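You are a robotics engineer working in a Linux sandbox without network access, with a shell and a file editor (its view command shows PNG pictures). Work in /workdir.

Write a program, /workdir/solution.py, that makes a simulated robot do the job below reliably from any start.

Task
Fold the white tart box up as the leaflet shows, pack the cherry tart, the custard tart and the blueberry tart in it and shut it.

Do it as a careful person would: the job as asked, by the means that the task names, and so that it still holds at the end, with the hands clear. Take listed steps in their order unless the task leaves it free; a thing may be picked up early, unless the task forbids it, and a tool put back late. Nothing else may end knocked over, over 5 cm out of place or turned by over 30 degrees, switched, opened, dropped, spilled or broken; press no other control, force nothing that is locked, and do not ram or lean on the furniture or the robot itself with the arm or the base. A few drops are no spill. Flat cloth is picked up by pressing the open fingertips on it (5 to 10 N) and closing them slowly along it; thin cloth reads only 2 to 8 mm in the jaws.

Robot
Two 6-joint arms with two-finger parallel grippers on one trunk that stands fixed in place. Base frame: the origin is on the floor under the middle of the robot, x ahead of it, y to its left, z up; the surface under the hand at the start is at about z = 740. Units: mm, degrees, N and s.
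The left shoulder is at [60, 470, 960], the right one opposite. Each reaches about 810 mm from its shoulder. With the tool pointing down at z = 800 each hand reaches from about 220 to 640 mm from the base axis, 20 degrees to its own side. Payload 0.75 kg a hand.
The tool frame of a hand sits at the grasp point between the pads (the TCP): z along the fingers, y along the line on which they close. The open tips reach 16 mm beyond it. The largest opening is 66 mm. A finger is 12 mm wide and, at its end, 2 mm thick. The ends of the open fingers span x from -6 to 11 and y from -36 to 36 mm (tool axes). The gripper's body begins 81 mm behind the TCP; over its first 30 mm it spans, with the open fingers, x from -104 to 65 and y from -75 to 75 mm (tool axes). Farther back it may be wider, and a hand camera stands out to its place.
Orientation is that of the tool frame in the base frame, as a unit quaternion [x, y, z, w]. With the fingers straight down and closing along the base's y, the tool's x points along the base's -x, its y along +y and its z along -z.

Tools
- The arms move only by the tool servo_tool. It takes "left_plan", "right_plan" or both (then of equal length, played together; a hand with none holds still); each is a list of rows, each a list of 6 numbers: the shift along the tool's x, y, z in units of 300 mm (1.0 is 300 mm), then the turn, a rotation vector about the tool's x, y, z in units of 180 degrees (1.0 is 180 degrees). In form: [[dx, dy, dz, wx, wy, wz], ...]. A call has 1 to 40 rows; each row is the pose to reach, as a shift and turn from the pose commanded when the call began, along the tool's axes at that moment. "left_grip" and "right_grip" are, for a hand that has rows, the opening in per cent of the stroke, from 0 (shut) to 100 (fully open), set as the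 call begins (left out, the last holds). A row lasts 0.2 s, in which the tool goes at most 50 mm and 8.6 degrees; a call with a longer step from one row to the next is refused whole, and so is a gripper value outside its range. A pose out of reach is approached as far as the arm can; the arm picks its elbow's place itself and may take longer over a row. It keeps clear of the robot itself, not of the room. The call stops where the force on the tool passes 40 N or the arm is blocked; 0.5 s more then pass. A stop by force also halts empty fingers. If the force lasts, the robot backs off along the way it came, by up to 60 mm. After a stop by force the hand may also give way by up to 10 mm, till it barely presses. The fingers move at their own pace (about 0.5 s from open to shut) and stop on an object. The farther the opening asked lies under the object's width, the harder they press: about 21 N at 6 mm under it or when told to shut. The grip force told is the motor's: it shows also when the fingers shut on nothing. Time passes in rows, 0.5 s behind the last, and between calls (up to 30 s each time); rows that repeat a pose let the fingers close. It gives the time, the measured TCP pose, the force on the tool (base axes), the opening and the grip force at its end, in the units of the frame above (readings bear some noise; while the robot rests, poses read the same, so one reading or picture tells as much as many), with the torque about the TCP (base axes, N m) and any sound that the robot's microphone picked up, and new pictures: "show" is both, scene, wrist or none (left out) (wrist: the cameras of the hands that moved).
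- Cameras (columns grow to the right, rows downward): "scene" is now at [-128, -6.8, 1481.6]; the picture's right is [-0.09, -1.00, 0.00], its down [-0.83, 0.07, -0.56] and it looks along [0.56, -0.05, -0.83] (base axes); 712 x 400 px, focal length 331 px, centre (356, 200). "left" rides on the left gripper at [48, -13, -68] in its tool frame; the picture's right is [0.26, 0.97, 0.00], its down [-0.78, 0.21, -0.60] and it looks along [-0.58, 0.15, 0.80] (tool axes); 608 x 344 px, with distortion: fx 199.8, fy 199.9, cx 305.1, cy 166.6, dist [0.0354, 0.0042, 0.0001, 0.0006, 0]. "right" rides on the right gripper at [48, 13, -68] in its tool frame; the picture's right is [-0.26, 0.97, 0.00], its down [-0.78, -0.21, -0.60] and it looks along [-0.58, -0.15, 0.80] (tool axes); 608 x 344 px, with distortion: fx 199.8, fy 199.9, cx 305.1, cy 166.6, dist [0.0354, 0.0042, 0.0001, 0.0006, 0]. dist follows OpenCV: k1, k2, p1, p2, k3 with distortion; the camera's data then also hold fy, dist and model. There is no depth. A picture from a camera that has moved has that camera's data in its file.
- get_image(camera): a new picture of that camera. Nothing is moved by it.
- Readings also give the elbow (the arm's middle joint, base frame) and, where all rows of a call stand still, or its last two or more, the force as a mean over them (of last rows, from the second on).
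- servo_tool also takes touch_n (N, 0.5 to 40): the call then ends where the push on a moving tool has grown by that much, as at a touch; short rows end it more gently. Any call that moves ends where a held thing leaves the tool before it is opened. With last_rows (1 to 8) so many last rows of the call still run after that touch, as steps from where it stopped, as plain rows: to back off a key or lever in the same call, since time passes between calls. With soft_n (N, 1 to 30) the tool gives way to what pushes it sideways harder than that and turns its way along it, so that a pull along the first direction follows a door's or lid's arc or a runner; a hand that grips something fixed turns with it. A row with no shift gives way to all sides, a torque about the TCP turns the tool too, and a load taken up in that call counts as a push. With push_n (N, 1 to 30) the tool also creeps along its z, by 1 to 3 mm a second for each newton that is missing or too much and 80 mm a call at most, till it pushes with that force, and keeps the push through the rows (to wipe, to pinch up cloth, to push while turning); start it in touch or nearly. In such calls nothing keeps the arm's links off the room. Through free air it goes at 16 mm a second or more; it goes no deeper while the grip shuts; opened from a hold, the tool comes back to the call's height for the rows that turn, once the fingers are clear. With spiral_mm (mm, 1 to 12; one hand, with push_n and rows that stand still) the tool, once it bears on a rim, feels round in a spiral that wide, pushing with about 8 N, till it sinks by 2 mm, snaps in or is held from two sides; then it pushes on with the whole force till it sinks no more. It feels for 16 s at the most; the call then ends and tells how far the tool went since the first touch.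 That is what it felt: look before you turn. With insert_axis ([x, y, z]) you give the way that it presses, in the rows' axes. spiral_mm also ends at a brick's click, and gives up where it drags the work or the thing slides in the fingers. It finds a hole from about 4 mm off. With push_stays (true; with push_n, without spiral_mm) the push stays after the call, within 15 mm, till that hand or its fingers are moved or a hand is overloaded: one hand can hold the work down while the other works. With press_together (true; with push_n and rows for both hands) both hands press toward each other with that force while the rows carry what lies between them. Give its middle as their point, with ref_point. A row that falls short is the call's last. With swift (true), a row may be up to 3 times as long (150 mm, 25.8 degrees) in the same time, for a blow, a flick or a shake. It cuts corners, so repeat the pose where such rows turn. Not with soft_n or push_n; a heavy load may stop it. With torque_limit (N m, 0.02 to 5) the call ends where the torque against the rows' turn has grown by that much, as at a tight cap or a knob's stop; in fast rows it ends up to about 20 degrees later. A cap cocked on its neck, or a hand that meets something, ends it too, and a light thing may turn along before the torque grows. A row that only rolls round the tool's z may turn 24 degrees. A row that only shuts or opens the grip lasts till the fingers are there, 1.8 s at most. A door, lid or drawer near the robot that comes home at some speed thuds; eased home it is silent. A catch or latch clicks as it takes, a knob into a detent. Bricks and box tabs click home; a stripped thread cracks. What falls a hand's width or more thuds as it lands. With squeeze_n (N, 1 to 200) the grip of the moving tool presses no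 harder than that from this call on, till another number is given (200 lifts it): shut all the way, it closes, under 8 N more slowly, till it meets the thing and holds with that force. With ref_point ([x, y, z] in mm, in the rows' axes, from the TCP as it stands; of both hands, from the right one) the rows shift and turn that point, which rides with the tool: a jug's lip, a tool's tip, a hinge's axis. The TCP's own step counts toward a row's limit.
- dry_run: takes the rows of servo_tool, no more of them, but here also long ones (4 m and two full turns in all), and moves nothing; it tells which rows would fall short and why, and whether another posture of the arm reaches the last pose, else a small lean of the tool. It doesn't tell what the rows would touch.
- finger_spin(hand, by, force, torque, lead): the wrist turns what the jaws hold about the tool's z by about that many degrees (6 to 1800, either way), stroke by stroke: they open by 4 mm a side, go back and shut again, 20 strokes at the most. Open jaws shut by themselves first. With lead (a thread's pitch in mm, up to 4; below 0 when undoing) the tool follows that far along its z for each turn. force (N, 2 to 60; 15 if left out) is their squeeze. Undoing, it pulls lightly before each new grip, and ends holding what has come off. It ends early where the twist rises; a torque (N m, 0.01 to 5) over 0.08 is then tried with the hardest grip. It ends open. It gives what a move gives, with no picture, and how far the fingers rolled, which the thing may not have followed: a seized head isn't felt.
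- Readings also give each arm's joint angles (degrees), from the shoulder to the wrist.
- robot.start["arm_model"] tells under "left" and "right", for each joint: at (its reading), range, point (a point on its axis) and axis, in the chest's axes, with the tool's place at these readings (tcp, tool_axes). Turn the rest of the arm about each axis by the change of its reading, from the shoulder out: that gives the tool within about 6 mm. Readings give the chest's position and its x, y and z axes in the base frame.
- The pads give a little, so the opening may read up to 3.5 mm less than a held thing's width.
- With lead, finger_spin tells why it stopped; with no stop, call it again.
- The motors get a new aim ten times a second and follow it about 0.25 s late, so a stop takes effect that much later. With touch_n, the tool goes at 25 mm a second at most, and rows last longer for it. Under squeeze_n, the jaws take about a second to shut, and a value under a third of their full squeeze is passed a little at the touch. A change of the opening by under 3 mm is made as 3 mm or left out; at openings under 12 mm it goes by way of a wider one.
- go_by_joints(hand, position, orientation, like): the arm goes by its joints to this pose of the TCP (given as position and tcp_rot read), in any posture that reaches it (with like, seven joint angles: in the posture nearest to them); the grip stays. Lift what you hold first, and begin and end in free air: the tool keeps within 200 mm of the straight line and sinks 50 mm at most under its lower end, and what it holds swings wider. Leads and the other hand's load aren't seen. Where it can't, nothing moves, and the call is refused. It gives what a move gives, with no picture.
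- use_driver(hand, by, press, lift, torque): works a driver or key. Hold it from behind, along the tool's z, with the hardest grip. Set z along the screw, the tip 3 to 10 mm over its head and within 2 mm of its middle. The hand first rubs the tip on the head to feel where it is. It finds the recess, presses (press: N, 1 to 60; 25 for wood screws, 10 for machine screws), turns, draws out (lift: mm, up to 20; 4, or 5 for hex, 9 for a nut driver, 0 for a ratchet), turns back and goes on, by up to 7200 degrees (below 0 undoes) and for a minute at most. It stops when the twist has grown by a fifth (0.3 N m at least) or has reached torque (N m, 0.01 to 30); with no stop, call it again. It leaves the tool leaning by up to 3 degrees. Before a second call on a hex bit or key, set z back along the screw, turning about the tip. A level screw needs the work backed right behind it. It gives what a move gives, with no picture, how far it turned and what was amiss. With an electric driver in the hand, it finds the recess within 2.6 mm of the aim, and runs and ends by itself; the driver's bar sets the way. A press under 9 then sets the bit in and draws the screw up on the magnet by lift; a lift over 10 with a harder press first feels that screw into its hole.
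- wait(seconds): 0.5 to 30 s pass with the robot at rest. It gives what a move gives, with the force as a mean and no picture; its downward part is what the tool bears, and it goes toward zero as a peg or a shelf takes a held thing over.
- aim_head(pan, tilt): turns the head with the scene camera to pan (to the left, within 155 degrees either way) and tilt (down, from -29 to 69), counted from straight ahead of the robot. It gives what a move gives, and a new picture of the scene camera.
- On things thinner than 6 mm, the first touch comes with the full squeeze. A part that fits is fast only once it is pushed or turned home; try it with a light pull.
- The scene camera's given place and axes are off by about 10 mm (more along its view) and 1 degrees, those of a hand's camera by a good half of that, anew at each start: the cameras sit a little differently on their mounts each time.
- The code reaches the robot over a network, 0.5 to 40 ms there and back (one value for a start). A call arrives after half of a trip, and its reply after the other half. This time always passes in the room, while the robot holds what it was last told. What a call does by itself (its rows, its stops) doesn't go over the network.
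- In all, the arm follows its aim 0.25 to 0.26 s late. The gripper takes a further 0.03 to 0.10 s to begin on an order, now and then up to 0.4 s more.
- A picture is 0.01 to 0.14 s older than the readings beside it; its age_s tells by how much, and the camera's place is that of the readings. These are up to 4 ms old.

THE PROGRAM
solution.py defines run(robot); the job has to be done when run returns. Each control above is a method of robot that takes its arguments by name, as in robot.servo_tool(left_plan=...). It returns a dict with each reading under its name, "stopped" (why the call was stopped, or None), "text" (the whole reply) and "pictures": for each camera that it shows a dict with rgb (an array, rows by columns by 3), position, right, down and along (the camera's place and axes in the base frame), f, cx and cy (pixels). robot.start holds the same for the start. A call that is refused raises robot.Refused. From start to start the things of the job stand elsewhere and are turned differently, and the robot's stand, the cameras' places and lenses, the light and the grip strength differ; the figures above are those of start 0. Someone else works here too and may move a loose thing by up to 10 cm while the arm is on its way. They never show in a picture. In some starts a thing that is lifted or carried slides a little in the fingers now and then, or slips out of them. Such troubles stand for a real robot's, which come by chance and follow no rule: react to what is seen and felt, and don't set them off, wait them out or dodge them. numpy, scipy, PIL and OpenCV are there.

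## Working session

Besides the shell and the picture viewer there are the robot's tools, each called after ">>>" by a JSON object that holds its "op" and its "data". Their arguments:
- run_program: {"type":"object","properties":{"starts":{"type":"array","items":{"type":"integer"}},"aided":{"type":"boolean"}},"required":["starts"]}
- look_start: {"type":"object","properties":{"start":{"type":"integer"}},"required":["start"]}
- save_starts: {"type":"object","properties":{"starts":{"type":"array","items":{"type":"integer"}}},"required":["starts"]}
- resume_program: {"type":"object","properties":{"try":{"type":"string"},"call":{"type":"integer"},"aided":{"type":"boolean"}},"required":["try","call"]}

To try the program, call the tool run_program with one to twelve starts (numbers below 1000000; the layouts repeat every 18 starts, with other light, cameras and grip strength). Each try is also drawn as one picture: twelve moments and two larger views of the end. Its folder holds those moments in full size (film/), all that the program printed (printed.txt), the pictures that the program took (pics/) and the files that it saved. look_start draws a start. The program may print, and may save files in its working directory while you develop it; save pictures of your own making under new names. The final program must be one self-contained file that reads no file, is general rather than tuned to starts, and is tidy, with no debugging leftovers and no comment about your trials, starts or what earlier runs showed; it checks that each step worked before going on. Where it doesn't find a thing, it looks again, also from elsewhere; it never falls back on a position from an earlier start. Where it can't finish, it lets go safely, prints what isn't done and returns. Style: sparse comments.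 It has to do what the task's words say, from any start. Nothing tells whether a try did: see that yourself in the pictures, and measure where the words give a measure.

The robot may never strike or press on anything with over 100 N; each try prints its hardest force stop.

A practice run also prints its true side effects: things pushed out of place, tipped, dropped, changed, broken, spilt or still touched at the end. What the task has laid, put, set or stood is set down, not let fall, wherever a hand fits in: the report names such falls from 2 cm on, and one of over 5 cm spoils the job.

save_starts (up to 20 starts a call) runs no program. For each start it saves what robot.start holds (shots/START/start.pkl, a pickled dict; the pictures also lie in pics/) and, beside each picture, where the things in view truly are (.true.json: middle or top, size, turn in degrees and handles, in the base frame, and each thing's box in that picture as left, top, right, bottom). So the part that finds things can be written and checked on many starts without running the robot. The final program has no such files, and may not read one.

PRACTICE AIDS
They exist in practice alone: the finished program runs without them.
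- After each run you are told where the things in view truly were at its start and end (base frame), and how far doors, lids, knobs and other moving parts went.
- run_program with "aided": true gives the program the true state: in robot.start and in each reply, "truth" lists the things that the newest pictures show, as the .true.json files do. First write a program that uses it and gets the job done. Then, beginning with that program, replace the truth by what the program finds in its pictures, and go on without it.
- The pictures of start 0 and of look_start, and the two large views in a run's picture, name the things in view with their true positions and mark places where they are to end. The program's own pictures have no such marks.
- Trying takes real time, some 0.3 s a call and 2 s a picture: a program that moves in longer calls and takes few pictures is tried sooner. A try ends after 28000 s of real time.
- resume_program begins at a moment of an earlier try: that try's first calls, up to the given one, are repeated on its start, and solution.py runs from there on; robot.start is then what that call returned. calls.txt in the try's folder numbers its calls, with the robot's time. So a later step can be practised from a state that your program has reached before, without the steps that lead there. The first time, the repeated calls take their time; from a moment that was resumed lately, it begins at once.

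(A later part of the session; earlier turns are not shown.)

>>> {"op": "run_program", "data": {"starts": [8], "aided": true}}

```text
start 8: the program ran to its end; ended at 42 s after 40 calls; force stops 0; side effects: none; picture: runs/007_start8/film.png
truly, at the start (base frame, mm): white tart box middle [397.0, 5.0, 741.0], turned -4.0 degrees; cherry tart middle [278.0, -252.0, 751.0], turned 103.0 degrees; white tart box inside top [397.0, 6.0, 743.0], turned -4.0 degrees; custard tart middle [487.0, -296.0, 751.0], turned 114.0 degrees; blueberry tart middle [589.0, -265.0, 751.0], turned 117.0 degrees; white tart box left side middle [286.0, 12.0, 741.0], turned to -0.0 degrees (shut 90.0, open 0.0); white tart box left back ear middle [294.0, 127.0, 741.0], turned to 0.0 degrees (shut 90.0, open 0.0); white tart box left front ear middle [279.0, -103.0, 741.0], turned to -0.0 degrees (shut 90.0, open 0.0); white tart box back wall middle [404.0, 120.0, 741.0], turned to -0.0 degrees (shut 90.0, open 0.0); white tart box inner wall middle [385.0, -170.0, 741.0], turned to -0.0 degrees (shut 90.0, open 0.0); white tart box front wall middle [389.0, -111.0, 741.0], turned to -0.0 degrees (shut 90.0, open 0.0); white tart box wall top middle [387.0, -141.0, 741.0], turned to -0.0 degrees (shut 90.0, open 0.0); white tart box left lid wing middle [312.0, 240.0, 741.0], turned to 0.0 degrees (shut 90.0, open 0.0); white tart box right side middle [507.0, -3.0, 741.0], turned to -0.0 degrees (shut 90.0, open 0.0); white tart box lid middle [411.0, 230.0, 741.0], turned to 0.0 degrees (shut 90.0, open 0.0); white tart box right back ear middle [514.0, 112.0, 741.0], turned to 0.0 degrees (shut 90.0, open 0.0)
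truly, at the end (base frame, mm): white tart box middle [397.0, 5.0, 742.0], turned -4.0 degrees; cherry tart middle [278.0, -252.0, 751.0], turned 103.0 degrees; white tart box inside top [397.0, 7.0, 743.0], turned -4.0 degrees; custard tart middle [487.0, -296.0, 751.0], turned 114.0 degrees; white tart box front wall middle [389.0, -110.0, 742.0], turned to 0.0 degrees (shut 90.0, open 0.0); white tart box wall top middle [387.0, -140.0, 742.0], turned to 0.1 degrees (shut 90.0, open 0.0); white tart box inner wall middle [385.0, -170.0, 742.0], turned to 0.0 degrees (shut 90.0, open 0.0); white tart box right front ear middle [500.0, -117.0, 742.0], turned to 0.0 degrees (shut 90.0, open 0.0); white tart box left front ear middle [279.0, -102.0, 742.0], turned to 0.0 degrees (shut 90.0, open 0.0); white tart box right side middle [508.0, -2.0, 742.0], turned to 0.0 degrees (shut 90.0, open 0.0); white tart box left side middle [287.0, 13.0, 742.0], turned to 0.0 degrees (shut 90.0, open 0.0); white tart box lid flap middle [420.0, 336.0, 741.0], turned to 0.0 degrees (shut 90.0, open 0.0); white tart box back wall middle [405.0, 121.0, 742.0], turned to -0.0 degrees (shut 90.0, open 0.0); white tart box left lid wing middle [313.0, 241.0, 741.0], turned to 0.0 degrees (shut 90.0, open 0.0); white tart box right back ear middle [515.0, 112.0, 742.0], turned to -0.0 degrees (shut 90.0, open 0.0); white tart box lid middle [412.0, 231.0, 741.0], turned to 0.0 degrees (shut 90.0, open 0.0)
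truly, parts that move: white tart box left side turns from 90 (shut) to 0 (open) degrees: -0 at the start, -0 to -0 on the way, 0 at the end; white tart box left back ear turns from 90 (shut) to 0 (open) degrees: 0 at the start, 0 to 0 on the way, 0 at the end; white tart box left front ear turns from 90 (shut) to 0 (open) degrees: -0 at the start, -0 to -0 on the way, 0 at the end; white tart box back wall turns from 90 (shut) to 0 (open) degrees: -0 at the start, -0 to -0 on the way, -0 at the end; white tart box inner wall turns from 90 (shut) to 0 (open) degrees: -0 at the start, -0 to -0 on the way, 0 at the end; white tart box front wall turns from 90 (shut) to 0 (open) degrees: -0 at the start, -0 to -0 on the way, 0 at the end; white tart box wall top turns from 90 (shut) to 0 (open) degrees: -0 at the start, -0 to 0.1 on the way, 0.1 at the end; white tart box left lid wing turns from 90 (shut) to 0 (open) degrees: 0 at the start, 0 to 0 on the way, 0 at the end
  0.1 -0.5 -0.5  0.7  0.3] [-0.4 -2.   0.8] tip 45.3
[0, 0, -4] [ 3.  -0.3  3.1] [-0.1  0.  -0.7 -0.6  0.7  0.3] [ 0.6 -0.3  1.4] tip 43.1
[4, 0, 0] [-0.1 -2.5  0.3] [ 0.  -0.3  0.4 -0.5  0.   0.5] [-3.1 -2.5  0.5] tip 40.3
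[4, 0, 0] [-0.1 -2.4 -0.3] [ 0.  -0.1  0.3 -0.6  0.1  0.6] [-2.2 -2.5  0.3] tip 39.7
[4, 0, 0] [-0.6 -1.9  0.2] [ 0.1 -0.2  0.3 -0.6  0.1  0.6] [-3.  -2.9  0.6] tip 40.2
[-4, 0, 0] [ 3.6 -1.8 -0.2] [-0.2  0.4 -0.8 -0.5  0.7  0.1] [1.5 0.8 0.1] tip 39.9
[-4, 0, 0] [ 1.9 -3.8 -5.3] [-0.2  0.9 -0.6 -0.6  0.8  0.2] [1.3 2.5 0. ] tip 34.9
[-4, 0, 0] [ 1.1 -4.  -9.2] [-0.2  1.4 -0.7 -0.6  0.7  0.3] [ 2.   2.9 -2.3] tip 31.0
[0, 4, 0] [-0.3 -5.2 -8. ] [-0.2  0.9  0.1 -0.6  0.3  0.3] [-1.2 -1.4 -0.7] tip 32.2
[0, 4, 0] [ 1.2 -4.7 -3.4] [-0.2  0.3  0.1 -0.6  0.3  0.3] [-1.9 -2.2  0.1] tip 36.7
[0, 4, 0] [ 1.9 -3.3 -0.5] [-0.2  0.1  0.  -0.5  0.3  0.1] [-2.8 -2.3  0.4] tip 39.6
[0, -4, 0] [ 0.7 -1.  -2.9] [ 0.1  0.6 -0.6 -0.6  0.5  0.5] [ 0.5  2.1 -0.1] tip 37.2
[0, -4, 0] [-0.4 -2.2 -7.9] [ 0.1  1.1 -0.5 -0.6  0.4  0.6] [ 1.5  2.5 -1.5] tip 32.3
[0, -4, 0] [ -0.4  -1.8 -10.6] [ 0.1  1.7 -0.9 -0.6  0.6  0.6] [ 2.1  2.4 -0.7] tip 29.6
low [3.2 0.  3.7] [-0.  -0.  -0.7 -0.7  0.7  0.5] [0.4 0.6 0.7] tip 25.7
778.0 [ 2.8 -0.3  2.5] [-0.   0.1 -0.7 -0.7  0.8  0.5] [-0.2 -0.3  1.1] tip 20.5
774.0 [3.  0.3 3. ] [-0.   0.1 -0.8 -0.6  0.8  0.5] [0.1 0.2 1.4] tip 17.0
770.0 [3.  0.1 3. ] [-0.   0.1 -0.9 -0.7  0.9  0.6] [-0.1 -0.8  1. ] tip 13.0
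766.0 [3.1 0.1 3.4] [-0.1  0.  -0.8 -0.6  0.8  0.5] [0.  0.3 1.3] tip 9.4
762.0 [3.2 0.  3.3] [-0.   0.  -0.8 -0.8  0.8  0.6] [-0.1 -0.   1.1] tip 5.3
758.0 [ 3.1 -0.1  3.2] [-0.  -0.1 -0.6 -0.7  0.6  0.6] [0.2 0.2 1.3] tip 1.2
754.0 [3.  0.1 5.1] [-0.  -0.3 -0.6 -0.7  0.8  0.6] [-0.9 -1.1  4.8] tip -0.9
750.0 [3.3 0.3 9. ] [-0.1 -0.7 -0.6 -0.6  1.2  0.5] [-3.9 -4.  11.5] tip -1.0
746.0 [ 3.9  0.7 13.2] [-0.  -1.1 -0.7 -0.7  1.7  0.6] [-6.5 -6.3 18.1] tip -0.8
742.0 [ 4.7  1.7 17. ] [-0.1 -1.6 -0.7 -0.5  1.8  0.4] [-7.9 -8.4 22.8] tip -1.0
748.0 [ 4.8  1.8 11.1] [-0.1 -0.8 -0.9 -0.5  1.2  0.4] [-5.4 -5.5 17.8] tip -0.9
754.0 [4.7 1.7 5.2] [-0.1 -0.1 -0.9 -0.6  0.6  0.5] [-1.6 -1.5 10.7] tip -0.8
760.0 [ 3.4  0.1 -0.7] [-0.1  0.5 -0.8 -0.6  0.4  0.5] [1.  1.3 2.9] tip -0.7
766.0 [ 1.4 -2.2 -6.6] [-0.1  1.2 -0.8 -0.6  0.6  0.5] [ 0.9  0.6 -0.9] tip -0.5
772.0 [  0.3  -3.3 -12.5] [-0.   1.8 -0.8 -0.7  0.3  0.6] [ 2.4  2.6 -1.8] tip -0.3
778.0 [  0.3  -3.5 -13.6] [-0.1  1.9 -0.8 -0.6  0.2  0.5] [ 2.6  2.7 -2.3] tip 4.6
```

```bash
cd /workdir; head -11 runs/007_start8/printed.txt; sed -n 1,12p runs/007_start8/calls.txt
```

```text
0 [-1.1 -4.3 -0.9] [-0.1 -0.3  0.8 -0.4 -0.1  0.1] [-2.  -1.9  0.1] tip 39.2
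wait [-0.5 -3.6 -0.5] [-0.  -0.3  0.6 -0.5 -0.   0.3] [-2.2 -2.4  0.6] tip 39.6
[0, 0, 4] [-0.8 -4.  -3.1] [-0.1  0.1  0.5 -0.5  0.1  0.3] [-2.6 -0.7 -0.3] tip 41.0
[0, 0, 4] [-0.4 -4.2 -5.8] [-0.1  0.5  0.2 -0.6  0.1  0.3] [-0.5 -1.8 -0.7] tip 42.3
[0, 0, 4] [-0.8 -4.4 -8.5] [-0.   0.9  0.2 -0.7  0.1  0.4] [-0.6 -0.7 -0.4] tip 43.6
[0, 0, 4] [ -0.9  -4.4 -10.9] [-0.1  1.2  0.  -0.6  0.1  0.3] [-0.3 -0.1 -2.2] tip 45.3
[0, 0, -4] [-0.6 -4.1 -6.7] [-0.1  0.8 -0.1 -0.6  0.5  0.3] [-0.5 -0.9 -0.6] tip 45.5
[0, 0, -4] [ 0.4 -2.8 -2.8] [-0.   0.5 -0.4 -0.6  0.8  0.4] [-0.6 -0.8  0.6] tip 45.3
[0, 0, -4] [ 1.7 -1.5  1.2] [-0.1  0.1 -0.5 -0.5  0.7  0.3] [-0.4 -2.   0.8] tip 45.3
[0, 0, -4] [ 3.  -0.3  3.1] [-0.1  0.  -0.7 -0.6  0.7  0.3] [ 0.6 -0.3  1.4] tip 43.1
[4, 0, 0] [-0.1 -2.5  0.3] [ 0.  -0.3  0.4 -0.5  0.   0.5] [-3.1 -2.5  0.5] tip 40.3
1 2.4 s servo_tool
2 5.3 s servo_tool
3 8.8 s wait
4 9.5 s servo_tool
5 10.3 s servo_tool
6 11.0 s servo_tool
7 11.7 s servo_tool
8 12.4 s servo_tool
9 13.2 s servo_tool
10 13.9 s servo_tool
11 14.6 s servo_tool
12 15.4 s servo_tool
```

```bash
cd /workdir
cat > work/lib1.py <<'E'
import numpy as np, cv2, pickle
from scipy.spatial.transform import Rotation as Rot
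np.set_printoptions(precision=1, suppress=True, linewidth=200)
rad, deg = np.radians, np.degrees
SIGN={'left':-1,'right':1}
QMIN=rad([-175,-104,2,-175,-105,-175]); QMAX=rad([175,70,178,175,126,175])
TIP=np.array([2.5,0,15.5])
def unit(v):
    v=np.asarray(v,float); return v/np.linalg.norm(v)
def rx(a): c,s=np.cos(a),np.sin(a); return np.array([[1,0,0],[0,c,-s],[0,s,c]])
def ry(a): c,s=np.cos(a),np.sin(a); return np.array([[c,0,s],[0,1,0],[-s,0,c]])
def rz(a): c,s=np.cos(a),np.sin(a); return np.array([[c,-s,0],[s,c,0],[0,0,1]])
def pose(R=np.eye(3),p=(0,0,0)):
    T=np.eye(4); T[:3,:3]=R; T[:3,3]=p; return T
def inv(T): return pose(T[:3,:3].T,-T[:3,:3].T@T[:3,3])
def tf(T,P): return np.asarray(P,float)@T[:3,:3].T+T[:3,3]
def rotv(v): return Rot.from_rotvec(v).as_matrix()
def logr(R): return Rot.from_matrix(R).as_rotvec()
def about(p,axis,a):
    R=rotv(unit(axis)*rad(a)); return pose(R,np.asarray(p,float)-R@p)
def shift(*d): return pose(p=d)
def frame(z, y):
    z=unit(z); y=np.array(y,float); y=unit(y-z*(y@z))
    return np.c_[np.cross(y,z),y,z]
def place(R,p,at=TIP): return pose(R,np.asarray(p,float)-R@np.asarray(at,float))
def blend(A,B,t,at=TIP):
    R=A[:3,:3]@rotv(logr(A[:3,:3].T@B[:3,:3])*t); return place(R,tf(A,at)*(1-t)+tf(B,at)*t,at)
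def shoulder(h): return np.array([60,-470.*SIGN[h],960])
def fk(h,q,full=False):
    s=SIGN[h]; p0=shoulder(h)
    R1=rz(s*q[0]); R2=R1@ry(q[1]); p1=p0+R2@[59.55,0,300]
    R3=R2@ry(q[2]); p2=p1+R3[:,2]*300
    R4=R3@rz(s*q[3]); R5=R4@ry(q[4]); R6=R5@rz(s*q[5])
    T=pose(R6,p2+R6[:,2]*199.8)
    if full: return T,np.array([p0,p0,p1,p2,p2,p2]),np.array([[0,0,s],R1[:,1],R2[:,1],s*R3[:,2],R4[:,1],s*R5[:,2]])
    return T
def ik(h,T,flip=1):
    s=SIGN[h]; w=T[:3,3]-T[:3,2]*199.8-shoulder(h)
    a=np.arctan2(w[1],w[0]); r=np.hypot(w[0],w[1]); d=np.hypot(r,w[2]); L=np.hypot(59.55,300); o=np.arctan2(59.55,300)
    c=(d*d-L*L-9e4)/(2*L*300)
    if abs(c)>1: return None
    e=np.arccos(c); b=np.arctan2(r,w[2])-np.arctan2(300*np.sin(e),L+300*c)
    q2=b-o; q3=e+o
    M=(rz(a)@ry(q2+q3)).T@T[:3,:3]
    q5=flip*np.arccos(np.clip(M[2,2],-1,1)); q4=np.arctan2(flip*M[1,2],flip*M[0,2]); q6=np.arctan2(flip*M[2,1],-flip*M[2,0])
    return np.array([s*a,q2,q3,s*q4,q5,s*q6])
def margin(h,T,flip=1):
    q=ik(h,T,flip)
    return -99 if q is None else deg(min((q-QMIN).min(),(QMAX-q).min()))
def tcp(r,h): return pose(Rot.from_quat(r[h+'_tcp_rot']).as_matrix(),r[h+'_position'])
def grav(h,q):
    T,P,A=fk(h,q,True); pts=[(P[0]+P[2])/2,(P[2]+P[3])/2,tf(T,[-8,0,-130])]
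    return np.array([sum(m*A[j]@np.cross(p-P[j],[0,0,-9.81]) for p,m,f in zip(pts,[.8,.8,.9],[1,2,5]) if j<=f)/1000 for j in range(6)])
def notes(r): return [l for l in r['text'].split('\n') if not l.startswith(('clock','left_','right_','chest','head','left joints','right joints'))]
CAL8={'left':([0.92,1.39,-0.8,-3.39,0.55,-0.51],[-2.41,0.33,0.6,-0.31,0.16,0.21],[0,-0.07,-0.03,0.22,0.05,0.32]),
      'right':([-1.31,1.1,-1.33,2.53,1.46,-1.46],[-3.43,4.5,3.38,0.02,-0.72,-0.36],[0,-0.06,0.19,-0.44,0.33,0.22])}
B8=pose(rz(np.arctan2(-506,-33)),[397,5.1,740])
class Arm:
    def __init__(s,h,cal):
        s.h=h; s.off=rad(cal[0]); s.sag=rad(cal[2]); s.mount=pose(rotv(rad(cal[1][3:])),cal[1][:3])
        # lag = const + a*G - side*(f + b*|G|)
        s.x=np.c_[np.zeros(6),[0,.05,0,0,0,0],[.15,.5,.45,.15,.4,.25],[0,.04,.04,0,0,0]]
        s.P=np.array([np.diag(np.array(v)**2) for v in ([.05,0,.1,0],[.2,.05,.2,.03],[.2,.08,.2,.05],[.1,.3,.1,0],[.1,.3,.2,0],[.1,0,.1,0])])
        s.side=np.zeros(6); s.data=[]
    def read(s,r):
        q=rad(np.delete(r[s.h+'_joint angles'],2)); T=tcp(r,s.h)
        for _ in range(2):
            F,P,A=fk(s.h,q,True); J=np.r_[np.cross(A,F[:3,3]-P).T,A.T*100]
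            q=q+np.linalg.solve(J.T@J+np.eye(6)*100,J.T@np.r_[T[:3,3]-F[:3,3],100*logr(T[:3,:3]@F[:3,:3].T)])
        s.q=q; s.T=fk(s.h,q+s.err(q)); s.width=r[s.h+'_gripper_width']; s.force=np.array(r.get(s.h+'_mean force',r[s.h+'_force']))
    def err(s,q): return s.off+s.sag*grav(s.h,q)
    def solve(s,T):
        q=ik(s.h,T); 
        if q is None: raise RuntimeError('unreachable')
        return q-s.err(q)
    def basis(s,q,side):
        G=grav(s.h,q); return np.c_[np.ones(6),G,-side,-side*abs(G)]
    def lag(s,q,side): return rad((s.basis(q,side)*s.x).sum(1))
    def learn(s,qc,sure):
        H=s.basis(s.q,s.side); y=deg(s.q-qc); s.data.append((s.q,s.side.copy(),y,sure))
        for j in np.flatnonzero(sure):
            K=s.P[j]@H[j]/(H[j]@s.P[j]@H[j]+.01); s.x[j]+=K*(y[j]-H[j]@s.x[j]); s.P[j]-=np.outer(K,H[j]@s.P[j]); s.P[j][0,0]+=.0005; s.P[j][2,2]+=.0005
class Bot:
    def __init__(s, robot, cal=CAL8):
        s.r=robot; s.log=[]; s.arm={h:Arm(h,cal[h]) for h in SIGN}; s.take(robot.start)
    def take(s,r):
        s.last=r; s.log.append(r)
        for a in s.arm.values(): a.read(r)
        r['true']={h:a.T for h,a in s.arm.items()}
        return r
    def jump(s,h,T):
        a=s.arm[h]; q=a.solve(T); C=fk(h,q)
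        s.take(s.r.go_by_joints(hand=h,position=list(C[:3,3]),orientation=list(Rot.from_matrix(C[:3,:3]).as_quat()),like=list(np.insert(deg(q),2,0))))
        a.cmd=C; a.goal=T
    def move(s,paths,step=25,astep=6,hold=0,free=True,grip={},**kw):
        """paths: hand -> list of true poses (equal lengths)"""
        hs=list(paths); cur={h:s.arm[h].goal for h in hs}; dense={h:[] for h in hs}
        for k in range(len(paths[hs[0]])):
            n=1
            for h in hs:
                A,Bb=cur[h],paths[h][k]
                n=max(n,np.ceil(np.linalg.norm(tf(A,TIP)-tf(Bb,TIP))/step-1e-6),np.ceil(deg(np.linalg.norm(logr(A[:3,:3].T@Bb[:3,:3])))/astep-1e-6))
            for h in hs:
                dense[h]+=[blend(cur[h],paths[h][k],(i+1)/n) for i in range(int(n))]; cur[h]=paths[h][k]
        cmds={}; sure={}
        for h in hs:
            a=s.arm[h]; q0=a.q if free else a.solve(a.goal); cmds[h]=[]; run=np.zeros(6)
            for T in dense[h]:
                q=a.solve(T); d=q-q0; a.side=np.clip(a.side+d/rad(.05),-1,1); run=np.where(run*d>0,run+d,d); q0=q
                cmds[h].append(fk(h,q-a.lag(q,a.side)))
            sure[h]=abs(run)>rad(.6); a.goal=dense[h][-1]
        rows={h:[] for h in hs}; cur={h:s.arm[h].cmd for h in hs}
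        for k in range(len(cmds[hs[0]])):
            n=max(max(np.linalg.norm(cur[h][:3,3]-cmds[h][k][:3,3])/48,deg(np.linalg.norm(logr(cur[h][:3,:3].T@cmds[h][k][:3,:3])))/8.3) for h in hs); n=int(n)+1
            for h in hs:
                rows[h]+=[blend(cur[h],cmds[h][k],(i+1)/n,(0,0,0)) for i in range(n)]; cur[h]=cmds[h][k]
        for h in hs: rows[h]+=[rows[h][-1]]*hold
        N=len(rows[hs[0]])
        for i in range(0,N,40):
            args=dict(kw) if i+40>=N else {k:v for k,v in kw.items() if k!='show'}
            for h in hs:
                a=s.arm[h]; D=[inv(a.cmd)@C for C in rows[h][i:i+40]]
                args[h+'_plan']=[list(d[:3,3]/300)+list(logr(d[:3,:3])/np.pi) for d in D]; a.cmd=rows[h][i:i+40][-1]
                if h in grip: args[h+'_grip']=float(np.clip(grip[h]/.66,0,100))
            r=s.take(s.r.servo_tool(**args))
            if notes(r): print('  NOTE',notes(r))
            if r['stopped'] or 'out of reach' in r['text']:
                print('STOPPED',r['stopped'])
                for h in hs: s.arm[h].cmd=tcp(r,h); s.arm[h].goal=s.arm[h].T
                return r
        if free:
            for h in hs: s.arm[h].learn(ik(h,s.arm[h].cmd),sure[h])
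        return r
    def go(s,h,*Ts,grip=None,**kw): return s.move({h:list(Ts)},grip={} if grip is None else {h:grip},**kw)
    def settle(s,h,tol=.8,n=3):
        a=s.arm[h]
        for _ in range(n):
            if np.linalg.norm(tf(a.T,TIP)-tf(a.goal,TIP))<tol: break
            s.go(h,a.goal)
    def miss(s,h): a=s.arm[h]; return tf(a.T,TIP)-tf(a.goal,TIP)
    def snap(s,tag,cams=('left',)):
        th={}
        for c in cams:
            r=s.r.get_image(camera=c); s.last.setdefault('pictures',{}); s.last['pictures']={**s.last['pictures'],c:r['pictures'][c]}
            for t in r.get('truth',[]): th[t['name']]=t
        s.last['tag']=tag; s.last['th']=th
        b=th.get('white tart box',{})
        ab=lambda n:''.join(w[0] for w in n.split()[3:]).replace('lid','')
        print('#',len(s.log)-1,tag,b.get('centre'),b.get('yaw'),b.get('tilt'),' '.join('%s=%.0f'%(ab(n),t['now']) for n,t in sorted(th.items()) if 'now' in t and abs(t['now'])>.5))
        return th
    def save(s): pickle.dump(s.log,open('log.pkl','wb'))
def look_from(h,cam,target,up=(0,0,1)):
    """tool pose with camera at cam, target in the clear part of the picture"""
    v=unit([-.36,.1*-SIGN[h],.93]); d=unit(np.subtract(target,cam))
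    R=frame(d,np.cross(d,-np.array(up,float)))@frame(v,np.cross(v,[1,0,0])).T
    return place(R,cam,[48,13*SIGN[h],-68])
E
cat > work/show.py <<'E'
import sys,pickle,cv2,numpy as np,glob
d=sorted(glob.glob('runs/*'))[-1] if sys.argv[1]=='-' else sys.argv[1]
L=pickle.load(open(d+'/log.pkl','rb')); cams=sys.argv[2].split(','); sc=float(sys.argv[3]) if len(sys.argv)>3 else .66
sel=[int(a) for a in sys.argv[4].split(',')] if len(sys.argv)>4 else None
ims=[]
for i,r in enumerate(L):
    if 'tag' not in r or (sel and i not in sel): continue
    for c in cams:
        p=r.get('pictures',{}).get(c)
        if p is None: continue
        im=p['rgb'][:,:,::-1]
        if c!='scene' and p['down'][2]>0: im=im[::-1,::-1]
        if c=='scene': im=im[90:290,130:484]
        im=cv2.resize(np.ascontiguousarray(im),(int(608*sc),int(344*sc)),interpolation=cv2.INTER_AREA if c!='scene' else cv2.INTER_CUBIC)
        cv2.putText(im,f"{i} {r['tag']}",(5,16),0,.5,(0,0,255),2); ims.append(im)
n=max(1,int(1250/(608*sc))); ims+=[ims[0]*0]*(-len(ims)%n)
cv2.imwrite('work/a.png',np.vstack([np.hstack(ims[j:j+n]) for j in range(0,len(ims),n)]))
E
cat > work/e1.py <<'E'
def run(robot):
    b=Bot(robot); B=B8; h='right'; a=b.arm[h]
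    D=frame([0,0,-1],[0,1,0])
    b.jump('left',pose(D,[330,330,930])); b.jump(h,pose(D,[330,-150,900]))
    b.go('left',look_from('left',tf(B,[-190,-70,110]),tf(B,[0,-105,10])))
    Rb=frame([0,0,-1],[0,-1,0])
    T0=B@about([0,-75,3],[1,0,0],2.4)@place(Rb,[0,-75,3],TIP+[0,-33,0])
    print(deg(ik(h,T0)))
    b.go(h,shift(0,0,25)@T0); print(b.miss(h))
    b.go(h,shift(0,0,6)@T0,step=6); print(b.miss(h))
    b.go(h,shift(0,0,-3)@T0,step=3,free=False); print(b.miss(h),a.force)
    b.snap('down')
    b.go(h,a.goal,grip=0,squeeze_n=4,hold=6,free=False); print(b.miss(h),a.force,a.width,b.last[h+'_finger_force'])
    b.snap('squeezed')
    w=a.width; piv=tf(inv(B)@a.T,TIP+[0,-w/2,0]); print(piv); G=a.goal
    for ang in (5,12,25,45):
        b.go(h,shift(0,0,-3)@B@about(piv,[-1,0,0],ang)@inv(B)@shift(0,0,3)@G,astep=2,free=False); print(b.miss(h),a.force,a.width,b.last[h+'_finger_force'])
        b.snap('ang%d'%ang)
    b.go(h,a.goal,grip=66,hold=3,free=False); b.snap('open')
    b.go(h,shift(0,0,60)@a.goal); b.snap('away')
    b.take(robot.wait(seconds=10)); b.snap('10s')
    b.save()
E
cat work/lib1.py work/e1.py > solution.py
```

```text
(no output)
```

>>> {"op": "run_program", "data": {"starts": [8], "aided": true}}

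```text
start 8: the program crashed; ended at 26 s after 15 calls; force stops 0; side effects: none; picture: runs/008_start8/film.png
truly, at the start (base frame, mm): white tart box middle [397.0, 5.0, 741.0], turned -4.0 degrees; cherry tart middle [278.0, -252.0, 751.0], turned 103.0 degrees; white tart box inside top [397.0, 6.0, 743.0], turned -4.0 degrees; custard tart middle [487.0, -296.0, 751.0], turned 114.0 degrees; blueberry tart middle [589.0, -265.0, 751.0], turned 117.0 degrees; white tart box left side middle [286.0, 12.0, 741.0], turned to -0.0 degrees (shut 90.0, open 0.0); white tart box left back ear middle [294.0, 127.0, 741.0], turned to 0.0 degrees (shut 90.0, open 0.0); white tart box left front ear middle [279.0, -103.0, 741.0], turned to -0.0 degrees (shut 90.0, open 0.0); white tart box back wall middle [404.0, 120.0, 741.0], turned to -0.0 degrees (shut 90.0, open 0.0); white tart box inner wall middle [385.0, -170.0, 741.0], turned to -0.0 degrees (shut 90.0, open 0.0); white tart box front wall middle [389.0, -111.0, 741.0], turned to -0.0 degrees (shut 90.0, open 0.0); white tart box wall top middle [387.0, -141.0, 741.0], turned to -0.0 degrees (shut 90.0, open 0.0); white tart box left lid wing middle [312.0, 240.0, 741.0], turned to 0.0 degrees (shut 90.0, open 0.0); white tart box right side middle [507.0, -3.0, 741.0], turned to -0.0 degrees (shut 90.0, open 0.0); white tart box lid middle [411.0, 230.0, 741.0], turned to 0.0 degrees (shut 90.0, open 0.0); white tart box right back ear middle [514.0, 112.0, 741.0], turned to 0.0 degrees (shut 90.0, open 0.0)
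truly, at the end (base frame, mm): white tart box middle [399.0, 8.0, 742.0], turned -4.0 degrees; cherry tart middle [278.0, -252.0, 751.0], turned 103.0 degrees; white tart box inside top [399.0, 10.0, 743.0], turned -4.0 degrees; blueberry tart middle [589.0, -265.0, 751.0], turned 117.0 degrees; white tart box left side middle [289.0, 17.0, 742.0], turned to 0.6 degrees (shut 90.0, open 0.0); white tart box left back ear middle [298.0, 132.0, 742.0], turned to 0.0 degrees (shut 90.0, open 0.0); white tart box left front ear middle [280.0, -98.0, 742.0], turned to 0.0 degrees (shut 90.0, open 0.0); white tart box back wall middle [408.0, 124.0, 741.0], turned to -0.0 degrees (shut 90.0, open 0.0); white tart box left lid wing middle [317.0, 245.0, 742.0], turned to 0.0 degrees (shut 90.0, open 0.0); white tart box front wall middle [390.0, -107.0, 742.0], turned to 0.0 degrees (shut 90.0, open 0.0); white tart box lid middle [416.0, 234.0, 741.0], turned to 0.0 degrees (shut 90.0, open 0.0); white tart box wall top middle [388.0, -137.0, 742.0], turned to 0.0 degrees (shut 90.0, open 0.0); white tart box inner wall middle [385.0, -166.0, 742.0], turned to -0.0 degrees (shut 90.0, open 0.0); white tart box right back ear middle [518.0, 115.0, 742.0], turned to 0.0 degrees (shut 90.0, open 0.0); white tart box right side middle [509.0, 0.0, 742.0], turned to 0.0 degrees (shut 90.0, open 0.0); white tart box right front ear middle [500.0, -115.0, 742.0], turned to 0.0 degrees (shut 90.0, open 0.0)
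truly, parts that move: white tart box left side turns from 90 (shut) to 0 (open) degrees: -0 at the start, -0 to 0.7 on the way, 0.6 at the end; white tart box left back ear turns from 90 (shut) to 0 (open) degrees: 0 at the start, 0 to 0 on the way, 0 at the end; white tart box left front ear turns from 90 (shut) to 0 (open) degrees: -0 at the start, -0 to -0 on the way, 0 at the end; white tart box back wall turns from 90 (shut) to 0 (open) degrees: -0 at the start, -0 to -0 on the way, -0 at the end; white tart box inner wall turns from 90 (shut) to 0 (open) degrees: -0 at the start, -0 to -0 on the way, -0 at the end; white tart box front wall turns from 90 (shut) to 0 (open) degrees: -0 at the start, -0 to -0 on the way, 0 at the end; white tart box wall top turns from 90 (shut) to 0 (open) degrees: -0 at the start, -0 to -0 on the way, 0 at the end; white tart box left lid wing turns from 90 (shut) to 0 (open) degrees: 0 at the start, 0 to 0 on the way, 0 at the end
[ 65.6  51.   68.   -2.6  60.1 -19.4]
[-2.7 -5.9 -7.9]
[-1.1 -3.  -4.7]
[-1.1 -3.1  2.4] [-2.6 -7.4 11.2]
# 6 down [397.0, 5.0, 741.0] -4.0 0 
[-0.9 -1.2  2.4] [-2.5 -5.5 10.9] 58.2 6.5
# 7 squeezed [396.0, 6.0, 741.0] -4.0 0 
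[  1.2 -79.7   2.3]
[2.7 2.5 2.4] [-1.  -1.9  1.9] 41.4 0.6
# 8 ang5 [399.0, 9.0, 742.0] -4.0 0 ls=1
[2.4 1.1 1.2] [-1.7 -4.1  1.4] 20.4 0.0
# 9 ang12 [399.0, 8.0, 742.0] -4.0 0 ls=1
[-2.4  3.4  1.6] [-3.8 -4.7  2.5] 0.0 0.3
# 10 ang25 [399.0, 8.0, 742.0] -4.0 0 ls=1
Traceback (most recent call last):
  File "solution.py", line 173, in run
    b.go(h,shift(0,0,-3)@B@about(piv,[-1,0,0],ang)@inv(B)@shift(0,0,3)@G,astep=2,free=False); print(b.miss(h),a.force,a.width,b.last[h+'_finger_force'])
    ~~~~^^^^^^^^^^^^^^^^^^^^^^^^^^^^^^^^^^^^^^^^^^^^^^^^^^^^^^^^^^^^^^^^^^^^^^^^^^^^^^^^^^^^
  File "solution.py", line 134, in go
    def go(s,h,*Ts,grip=None,**kw): return s.move({h:list(Ts)},grip={} if grip is None else {h:grip},**kw)
                                           ~~~~~~^^^^^^^^^^^^^^^^^^^^^^^^^^^^^^^^^^^^^^^^^^^^^^^^^^^^^^^^^
  File "solution.py", line 109, in move
    q=a.solve(T); d=q-q0; a.side=np.clip(a.side+d/rad(.05),-1,1); run=np.where(run*d>0,run+d,d); q0=q
  File "solution.py", line 74, in solve
    if q is None: raise RuntimeError('unreachable')
                  ^^^^^^^^^^^^^^^^^^^^^^^^^^^^^^^^^
RuntimeError: unreachable
```

```bash
cd /workdir; python3 -c "
import cv2,numpy as np,glob
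fs=sorted(glob.glob('runs/008_start8/pics/*_left.png'))[1:5]
ims=[cv2.rotate(cv2.imread(f),cv2.ROTATE_180) for f in fs]
cv2.imwrite('work/a.png',np.vstack([np.hstack(ims[j*2:j*2+2]) for j in range(2)]))
"
```

```text
(no output)
```

View /workdir/work/a.png

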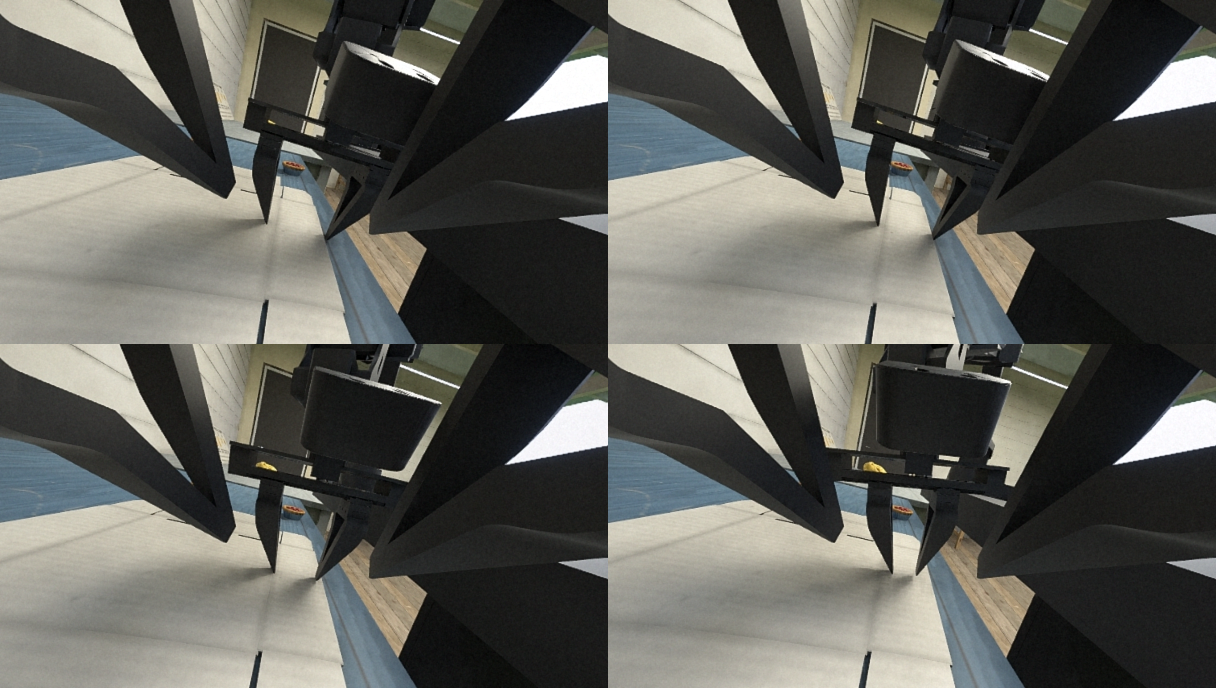

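```bash
cd /workdir; cat >> work/lib1.py <<'E'
def run(robot):
    b=Bot(robot)
    try: exp(b)
    finally: b.save()
def tilt(az,el,y):
    """tool pointing along azimuth az (box frame), el below the horizontal"""
    return frame([np.cos(rad(az))*np.cos(rad(el)),np.sin(rad(az))*np.cos(rad(el)),-np.sin(rad(el))],y)
E
cat > work/e1.py <<'E'
def exp(b):
    B=B8; h='right'; a=b.arm[h]; l=b.arm['left']
    D=frame([0,0,-1],[0,1,0])
    b.jump('left',pose(D,[330,330,930])); b.jump(h,pose(D,[330,-250,930]))
    H=B@place(tilt(0,60,[0,-1,0]),[30,-20,3]); print(deg(ik('left',H)))
    b.go('left',shift(0,0,30)@H,grip=66); b.settle('left'); print(b.miss('left'))
    b.go('left',shift(0,0,-8)@H,step=6,free=False); print(b.miss('left'),l.force)
    def F(x,z,el,w=30): return B@place(tilt(180,el,[0,0,1]),[x,0,z],TIP+[0,-w/2,0])
    for el in (45,):
        print(deg(ik(h,F(210,0,el))))
        b.go(h,F(212,30,el),grip=30); b.settle(h); print(b.miss(h))
        b.go(h,F(212,-1,el),step=5,free=False); print(b.miss(h),a.force)
        rep=lambda:print(tf(inv(B)@a.T,TIP+[0,-15,0]),a.force,l.force)
        rep()
        for x in (204,199,195):
            b.go(h,F(x,-1,el),step=3,free=False); rep()
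        b.snap('pushed')
        for ang in (2,5,10,20,35):
            b.go(h,F(89+106*np.cos(rad(ang)),106*np.sin(rad(ang)),el),step=3,free=False); rep(); b.snap('ang%d'%ang)
        b.go(h,F(215,50,el),step=10,free=False); rep(); b.snap('away')
E
cat work/lib1.py work/e1.py > solution.py
```

```text
(no output)
```

>>> {"op": "run_program", "data": {"starts": [8], "aided": true}}

```text
start 8: the program ran to its end; ended at 31 s after 28 calls; force stops 0; side effects: tart box is still touched; picture: runs/009_start8/film.png
truly, at the start (base frame, mm): white tart box middle [397.0, 5.0, 741.0], turned -4.0 degrees; cherry tart middle [278.0, -252.0, 751.0], turned 103.0 degrees; white tart box inside top [397.0, 6.0, 743.0], turned -4.0 degrees; custard tart middle [487.0, -296.0, 751.0], turned 114.0 degrees; blueberry tart middle [589.0, -265.0, 751.0], turned 117.0 degrees; white tart box left side middle [286.0, 12.0, 741.0], turned to -0.0 degrees (shut 90.0, open 0.0); white tart box left back ear middle [294.0, 127.0, 741.0], turned to 0.0 degrees (shut 90.0, open 0.0); white tart box left front ear middle [279.0, -103.0, 741.0], turned to -0.0 degrees (shut 90.0, open 0.0); white tart box back wall middle [404.0, 120.0, 741.0], turned to -0.0 degrees (shut 90.0, open 0.0); white tart box inner wall middle [385.0, -170.0, 741.0], turned to -0.0 degrees (shut 90.0, open 0.0); white tart box front wall middle [389.0, -111.0, 741.0], turned to -0.0 degrees (shut 90.0, open 0.0); white tart box wall top middle [387.0, -141.0, 741.0], turned to -0.0 degrees (shut 90.0, open 0.0); white tart box left lid wing middle [312.0, 240.0, 741.0], turned to 0.0 degrees (shut 90.0, open 0.0); white tart box right side middle [507.0, -3.0, 741.0],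 turned to -0.0 degrees (shut 90.0, open 0.0); white tart box lid middle [411.0, 230.0, 741.0], turned to 0.0 degrees (shut 90.0, open 0.0); white tart box right back ear middle [514.0, 112.0, 741.0], turned to 0.0 degrees (shut 90.0, open 0.0)
truly, at the end (base frame, mm): white tart box middle [399.0, 0.0, 741.0], turned -3.0 degrees; cherry tart middle [278.0, -252.0, 751.0], turned 103.0 degrees; white tart box inside top [399.0, 2.0, 743.0], turned -3.0 degrees; custard tart middle [487.0, -296.0, 751.0], turned 114.0 degrees; blueberry tart middle [589.0, -265.0, 751.0], turned 117.0 degrees; white tart box inner wall middle [388.0, -174.0, 742.0], turned to -0.0 degrees (shut 90.0, open 0.0); white tart box left side middle [288.0, 7.0, 742.0], turned to 0.0 degrees (shut 90.0, open 0.0); white tart box wall top middle [390.0, -145.0, 742.0], turned to -0.0 degrees (shut 90.0, open 0.0); white tart box front wall middle [392.0, -115.0, 742.0], turned to 0.0 degrees (shut 90.0, open 0.0); white tart box left front ear middle [281.0, -108.0, 742.0], turned to 0.0 degrees (shut 90.0, open 0.0); white tart box right side middle [509.0, -6.0, 742.0], turned to 0.0 degrees (shut 90.0, open 0.0); white tart box back wall middle [406.0, 116.0, 741.0], turned to 0.0 degrees (shut 90.0, open 0.0); white tart box right front ear middle [502.0, -121.0, 742.0], turned to 0.0 degrees (shut 90.0, open 0.0); white tart box left back ear middle [295.0, 122.0, 742.0], turned to 0.0 degrees (shut 90.0, open 0.0); white tart box right back ear middle [516.0, 109.0, 742.0], turned to 0.0 degrees (shut 90.0, open 0.0); white tart box lid middle [412.0, 226.0, 742.0], turned to -0.0 degrees (shut 90.0, open 0.0)
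truly, parts that move: white tart box left side turns from 90 (shut) to 0 (open) degrees: -0 at the start, -0 to -0 on the way, 0 at the end; white tart box left back ear turns from 90 (shut) to 0 (open) degrees: 0 at the start, 0 to 0 on the way, 0 at the end; white tart box left front ear turns from 90 (shut) to 0 (open) degrees: -0 at the start, -0 to -0 on the way, 0 at the end; white tart box back wall turns from 90 (shut) to 0 (open) degrees: -0 at the start, -0 to -0 on the way, 0 at the end; white tart box inner wall turns from 90 (shut) to 0 (open) degrees: -0 at the start, -0 to -0 on the way, -0 at the end; white tart box front wall turns from 90 (shut) to 0 (open) degrees: -0 at the start, -0 to -0 on the way, 0 at the end; white tart box wall top turns from 90 (shut) to 0 (open) degrees: -0 at the start, -0 to -0 on the way, -0 at the end; white tart box left lid wing turns from 90 (shut) to 0 (open) degrees: 0 at the start, 0 to 0 on the way, 0 at the end
[ 50.   48.8  79.2  36.9  35.1 108.8]
[ 0.3 -0.8  2.7]
[ 1.9 -2.4  8.2] [-3.9  4.9 10.1]
[ 21.4  33.8 121.9  88.4  39.8 -54.4]
[-0.4 -0.7 -2.1]
[ 0.8 -1.2  0.5] [-6.5 -5.  12.4]
[213.2   0.8  -0.4] [-6.5 -5.  12.4] [-2.6  6.   9.1]
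[210.3   3.8  -0.3] [-5.7 -7.8  8.6] [-3.   3.7  9.3]
[207.3   6.1  -0.1] [ -6.3 -10.   13.5] [-3.3  4.4  8.9]
[205.    7.6  -0.2] [-4.1 -8.2  9.3] [-4.4  4.7  9.7]
# 15 pushed [398.0, 1.0, 741.0] -4.0 0 
[202.3   1.4   0.1] [ 0.9 -2.   0.3] [-3.7  6.3 10.1]
# 16 ang2 [398.0, 1.0, 741.0] -4.0 0 
[200.6  -2.1   3.2] [ 2.1  0.3 -2.9] [-3.5  4.2 10.1]
# 17 ang5 [398.0, 1.0, 741.0] -4.0 0 
[197.4  -3.7  12.4] [ 2.   0.8 -1.9] [-3.1  4.6  8.6]
# 18 ang10 [399.0, 1.0, 741.0] -4.0 0 
[190.2   0.2  31.8] [ 0.6  0.1 -2. ] [-3.1  4.5  8.9]
# 19 ang20 [399.0, 1.0, 741.0] -3.0 0 
[178.4   0.4  56.2] [ 0.4  0.8 -1.4] [-3.4  4.6  8.9]
# 20 ang35 [399.0, 1.0, 741.0] -3.0 0 
[217.7  -2.8  45. ] [ 1.   0.4 -1.6] [-3.4  3.8  8.8]
# 21 away [399.0, 0.0, 741.0] -3.0 0
```

```bash
cd /workdir; cat >> work/lib1.py <<'E'
def touch(b,h,at,step=1.,n=14):
    a=b.arm[h]; f0=a.force[2]; z0=tf(a.T,at)[2]
    for i in range(n):
        b.go(h,shift(0,0,-step)@a.goal,free=False); z=tf(a.T,at)[2]
        if z0-z<.35*step and a.force[2]-f0>1.5 and z<745: break
        z0=z
    return z
E
cat > work/e1.py <<'E'
def exp(b):
    B=B8; h='right'; a=b.arm[h]; l=b.arm['left']
    D=frame([0,0,-1],[0,1,0])
    b.jump('left',pose(D,[330,330,930])); b.jump(h,pose(D,[330,-250,930]))
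    H=B@place(tilt(0,60,[0,-1,0]),[30,-20,3])
    b.go('left',shift(0,0,30)@H,grip=66); b.settle('left')
    b.go('left',shift(0,0,-8)@H,step=6,free=False)
    B=shift(1,-4,0)@B
    at=TIP+[0,-33,0]
    def F(x,z,el): return B@place(tilt(180,el,[-1,0,1]),[x,0,z],at)
    for el,sq in ((80,3),(80,8),(65,5),(45,5)):
        b.go(h,F(203,25,el),grip=66,squeeze_n=200); b.settle(h)
        b.go(h,F(203,5,el),step=5); b.settle(h)
        def rep(t): print(t,tf(inv(B)@a.T,TIP+[0,-a.width/2,0]),a.force,a.width,b.last[h+'_finger_force'])
        touch(b,h,at); rep('touch')
        b.go(h,a.goal,grip=0,squeeze_n=sq,hold=5,free=False); rep('sq')
        b.snap('el%d sq%d'%(el,sq))
        for dz in (3,5,10):
            b.go(h,shift(0,0,dz)@a.goal,step=1.5,free=False); rep('up')
            if dz>3: b.snap('up')
        b.go(h,a.goal,grip=66,hold=2,free=False)
E
cat work/lib1.py work/e1.py > solution.py
```

```text
(no output)
```

>>> {"op": "run_program", "data": {"starts": [8], "aided": true}}

```text
start 8: the program ran to its end; ended at 96 s after 83 calls; force stops 0; side effects: tart box is still touched; picture: runs/010_start8/film.png
truly, at the start (base frame, mm): white tart box middle [397.0, 5.0, 741.0], turned -4.0 degrees; cherry tart middle [278.0, -252.0, 751.0], turned 103.0 degrees; white tart box inside top [397.0, 6.0, 743.0], turned -4.0 degrees; custard tart middle [487.0, -296.0, 751.0], turned 114.0 degrees; blueberry tart middle [589.0, -265.0, 751.0], turned 117.0 degrees; white tart box left side middle [286.0, 12.0, 741.0], turned to -0.0 degrees (shut 90.0, open 0.0); white tart box left back ear middle [294.0, 127.0, 741.0], turned to 0.0 degrees (shut 90.0, open 0.0); white tart box left front ear middle [279.0, -103.0, 741.0],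 turned to -0.0 degrees (shut 90.0, open 0.0); white tart box back wall middle [404.0, 120.0, 741.0], turned to -0.0 degrees (shut 90.0, open 0.0); white tart box inner wall middle [385.0, -170.0, 741.0], turned to -0.0 degrees (shut 90.0, open 0.0); white tart box front wall middle [389.0, -111.0, 741.0], turned to -0.0 degrees (shut 90.0, open 0.0); white tart box wall top middle [387.0, -141.0, 741.0], turned to -0.0 degrees (shut 90.0, open 0.0); white tart box left lid wing middle [312.0, 240.0, 741.0], turned to 0.0 degrees (shut 90.0, open 0.0); white tart box right side middle [507.0, -3.0, 741.0], turned to -0.0 degrees (shut 90.0, open 0.0); white tart box lid middle [411.0, 230.0, 741.0], turned to 0.0 degrees (shut 90.0, open 0.0); white tart box right back ear middle [514.0, 112.0, 741.0], turned to 0.0 degrees (shut 90.0, open 0.0)
truly, at the end (base frame, mm): white tart box middle [400.0, 10.0, 741.0], turned -1.0 degrees; cherry tart middle [278.0, -252.0, 751.0], turned 103.0 degrees; white tart box inside top [400.0, 12.0, 743.0], turned -1.0 degrees; custard tart middle [487.0, -296.0, 751.0], turned 114.0 degrees; blueberry tart middle [589.0, -265.0, 751.0], turned 117.0 degrees; white tart box inner wall middle [396.0, -165.0, 743.0], turned to 0.4 degrees (shut 90.0, open 0.0); white tart box wall top middle [397.0, -135.0, 742.0], turned to 0.5 degrees (shut 90.0, open 0.0); white tart box front wall middle [398.0, -106.0, 742.0], turned to 0.4 degrees (shut 90.0, open 0.0); white tart box left side middle [290.0, 13.0, 742.0], turned to 0.0 degrees (shut 90.0, open 0.0); white tart box left front ear middle [287.0, -102.0, 742.0], turned to 0.0 degrees (shut 90.0, open 0.0); white tart box right side middle [511.0, 8.0, 742.0], turned to 0.0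 degrees (shut 90.0, open 0.0); white tart box back wall middle [403.0, 126.0, 741.0], turned to 0.0 degrees (shut 90.0, open 0.0); white tart box right front ear middle [508.0, -107.0, 742.0], turned to 0.0 degrees (shut 90.0, open 0.0); white tart box left back ear middle [292.0, 128.0, 742.0], turned to 0.0 degrees (shut 90.0, open 0.0); white tart box right back ear middle [513.0, 123.0, 742.0], turned to 0.0 degrees (shut 90.0, open 0.0); white tart box lid middle [405.0, 236.0, 741.0], turned to -0.0 degrees (shut 90.0, open 0.0)
truly, parts that move: white tart box left side turns from 90 (shut) to 0 (open) degrees: -0 at the start, -0 to -0 on the way, 0 at the end; white tart box left back ear turns from 90 (shut) to 0 (open) degrees: 0 at the start, 0 to 0 on the way, 0 at the end; white tart box left front ear turns from 90 (shut) to 0 (open) degrees: -0 at the start, -0 to -0 on the way, 0 at the end; white tart box back wall turns from 90 (shut) to 0 (open) degrees: -0 at the start, -0 to -0 on the way, 0 at the end; white tart box inner wall turns from 90 (shut) to 0 (open) degrees: -0 at the start, -0 to 0.5 on the way, 0.4 at the end; white tart box front wall turns from 90 (shut) to 0 (open) degrees: -0 at the start, -0 to 0.4 on the way, 0.4 at the end; white tart box wall top turns from 90 (shut) to 0 (open) degrees: -0 at the start, -0 to 0.5 on the way, 0.5 at the end; white tart box left lid wing turns from 90 (shut) to 0 (open) degrees: 0 at the start, 0 to 0 on the way, 0 at the end
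touch [200.4   2.1   2.4] [-0.3 -0.1  1.6] 66.0 0.1
sq [168.    0.1   6.1] [-1.  -0.8  1.1] 0.0 25.2
# 20 el80 sq3 [398.0, 1.0, 741.0] -3.0 0 
up [171.   -2.2   5.9] [ 1.2 -0.1 -2.4] 0.0 25.1
up [170.7  -1.7  11.7] [ 1.5  0.4 -1.2] 0.0 24.7
# 22 up [398.0, 1.0, 741.0] -3.0 0 
up [170.7  -2.5  21.7] [-1.1  0.6 -2.4] 0.0 25.2
# 23 up [398.0, 1.0, 741.0] -3.0 0 
touch [205.4  -2.4  -1. ] [-1.5 -1.4  4.9] 66.0 0.5
sq [190.1   6.1  -0.4] [-0.4 -5.   2.7] 9.6 5.9
# 38 el80 sq8 [400.0, 8.0, 741.0] -2.0 0 
up [175.5  -4.4   5.8] [ 0.5  0.3 -1.8] 0.0 24.9
up [174.9  -3.4  10.8] [ 0.2  0.6 -2. ] 0.0 24.3
# 40 up [400.0, 11.0, 741.0] -1.0 0 
up [170.8   0.6  22.3] [-0.5 -0.7 -2.4] 0.0 24.8
# 41 up [400.0, 11.0, 741.0] -1.0 0 
touch [204.8  -2.3  -0.5] [-3.1 -1.8  2.9] 66.0 0.5
sq [173.5  -0.9  12.8] [-1.1 -0.6  1. ] 0.0 5.8
# 51 el65 sq5 [400.0, 11.0, 741.0] -1.0 0 
up [174.5  -1.3  17.8] [ 2.3  2.  -2.1] 0.0 6.6
up [174.7  -1.7  22.2] [ 2.5  1.3 -2.4] 0.0 6.0
# 53 up [400.0, 11.0, 741.0] -1.0 0 
up [174.5  -2.6  31.2] [ 0.   0.2 -2.2] 0.0 6.7
# 54 up [400.0, 11.0, 741.0] -1.0 0 
touch [201.4   0.7   1.8] [-1.2  0.2  0.4] 66.0 0.0
sq [177.8   2.2  24.9] [-0.6 -0.2  0.8] 0.0 6.7
# 67 el45 sq5 [400.0, 10.0, 741.0] -1.0 0 
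up [179.2   0.1  28.4] [ 2.8  1.4 -2.6] 0.0 6.5
up [179.2  -2.1  31.8] [ 1.4  1.2 -3.4] 0.0 6.5
# 69 up [400.0, 10.0, 741.0] -1.0 0 
up [179.2  -0.9  41.7] [ 1.6  1.9 -2.5] 0.0 5.9
# 70 up [400.0, 10.0, 741.0] -1.0 0
```

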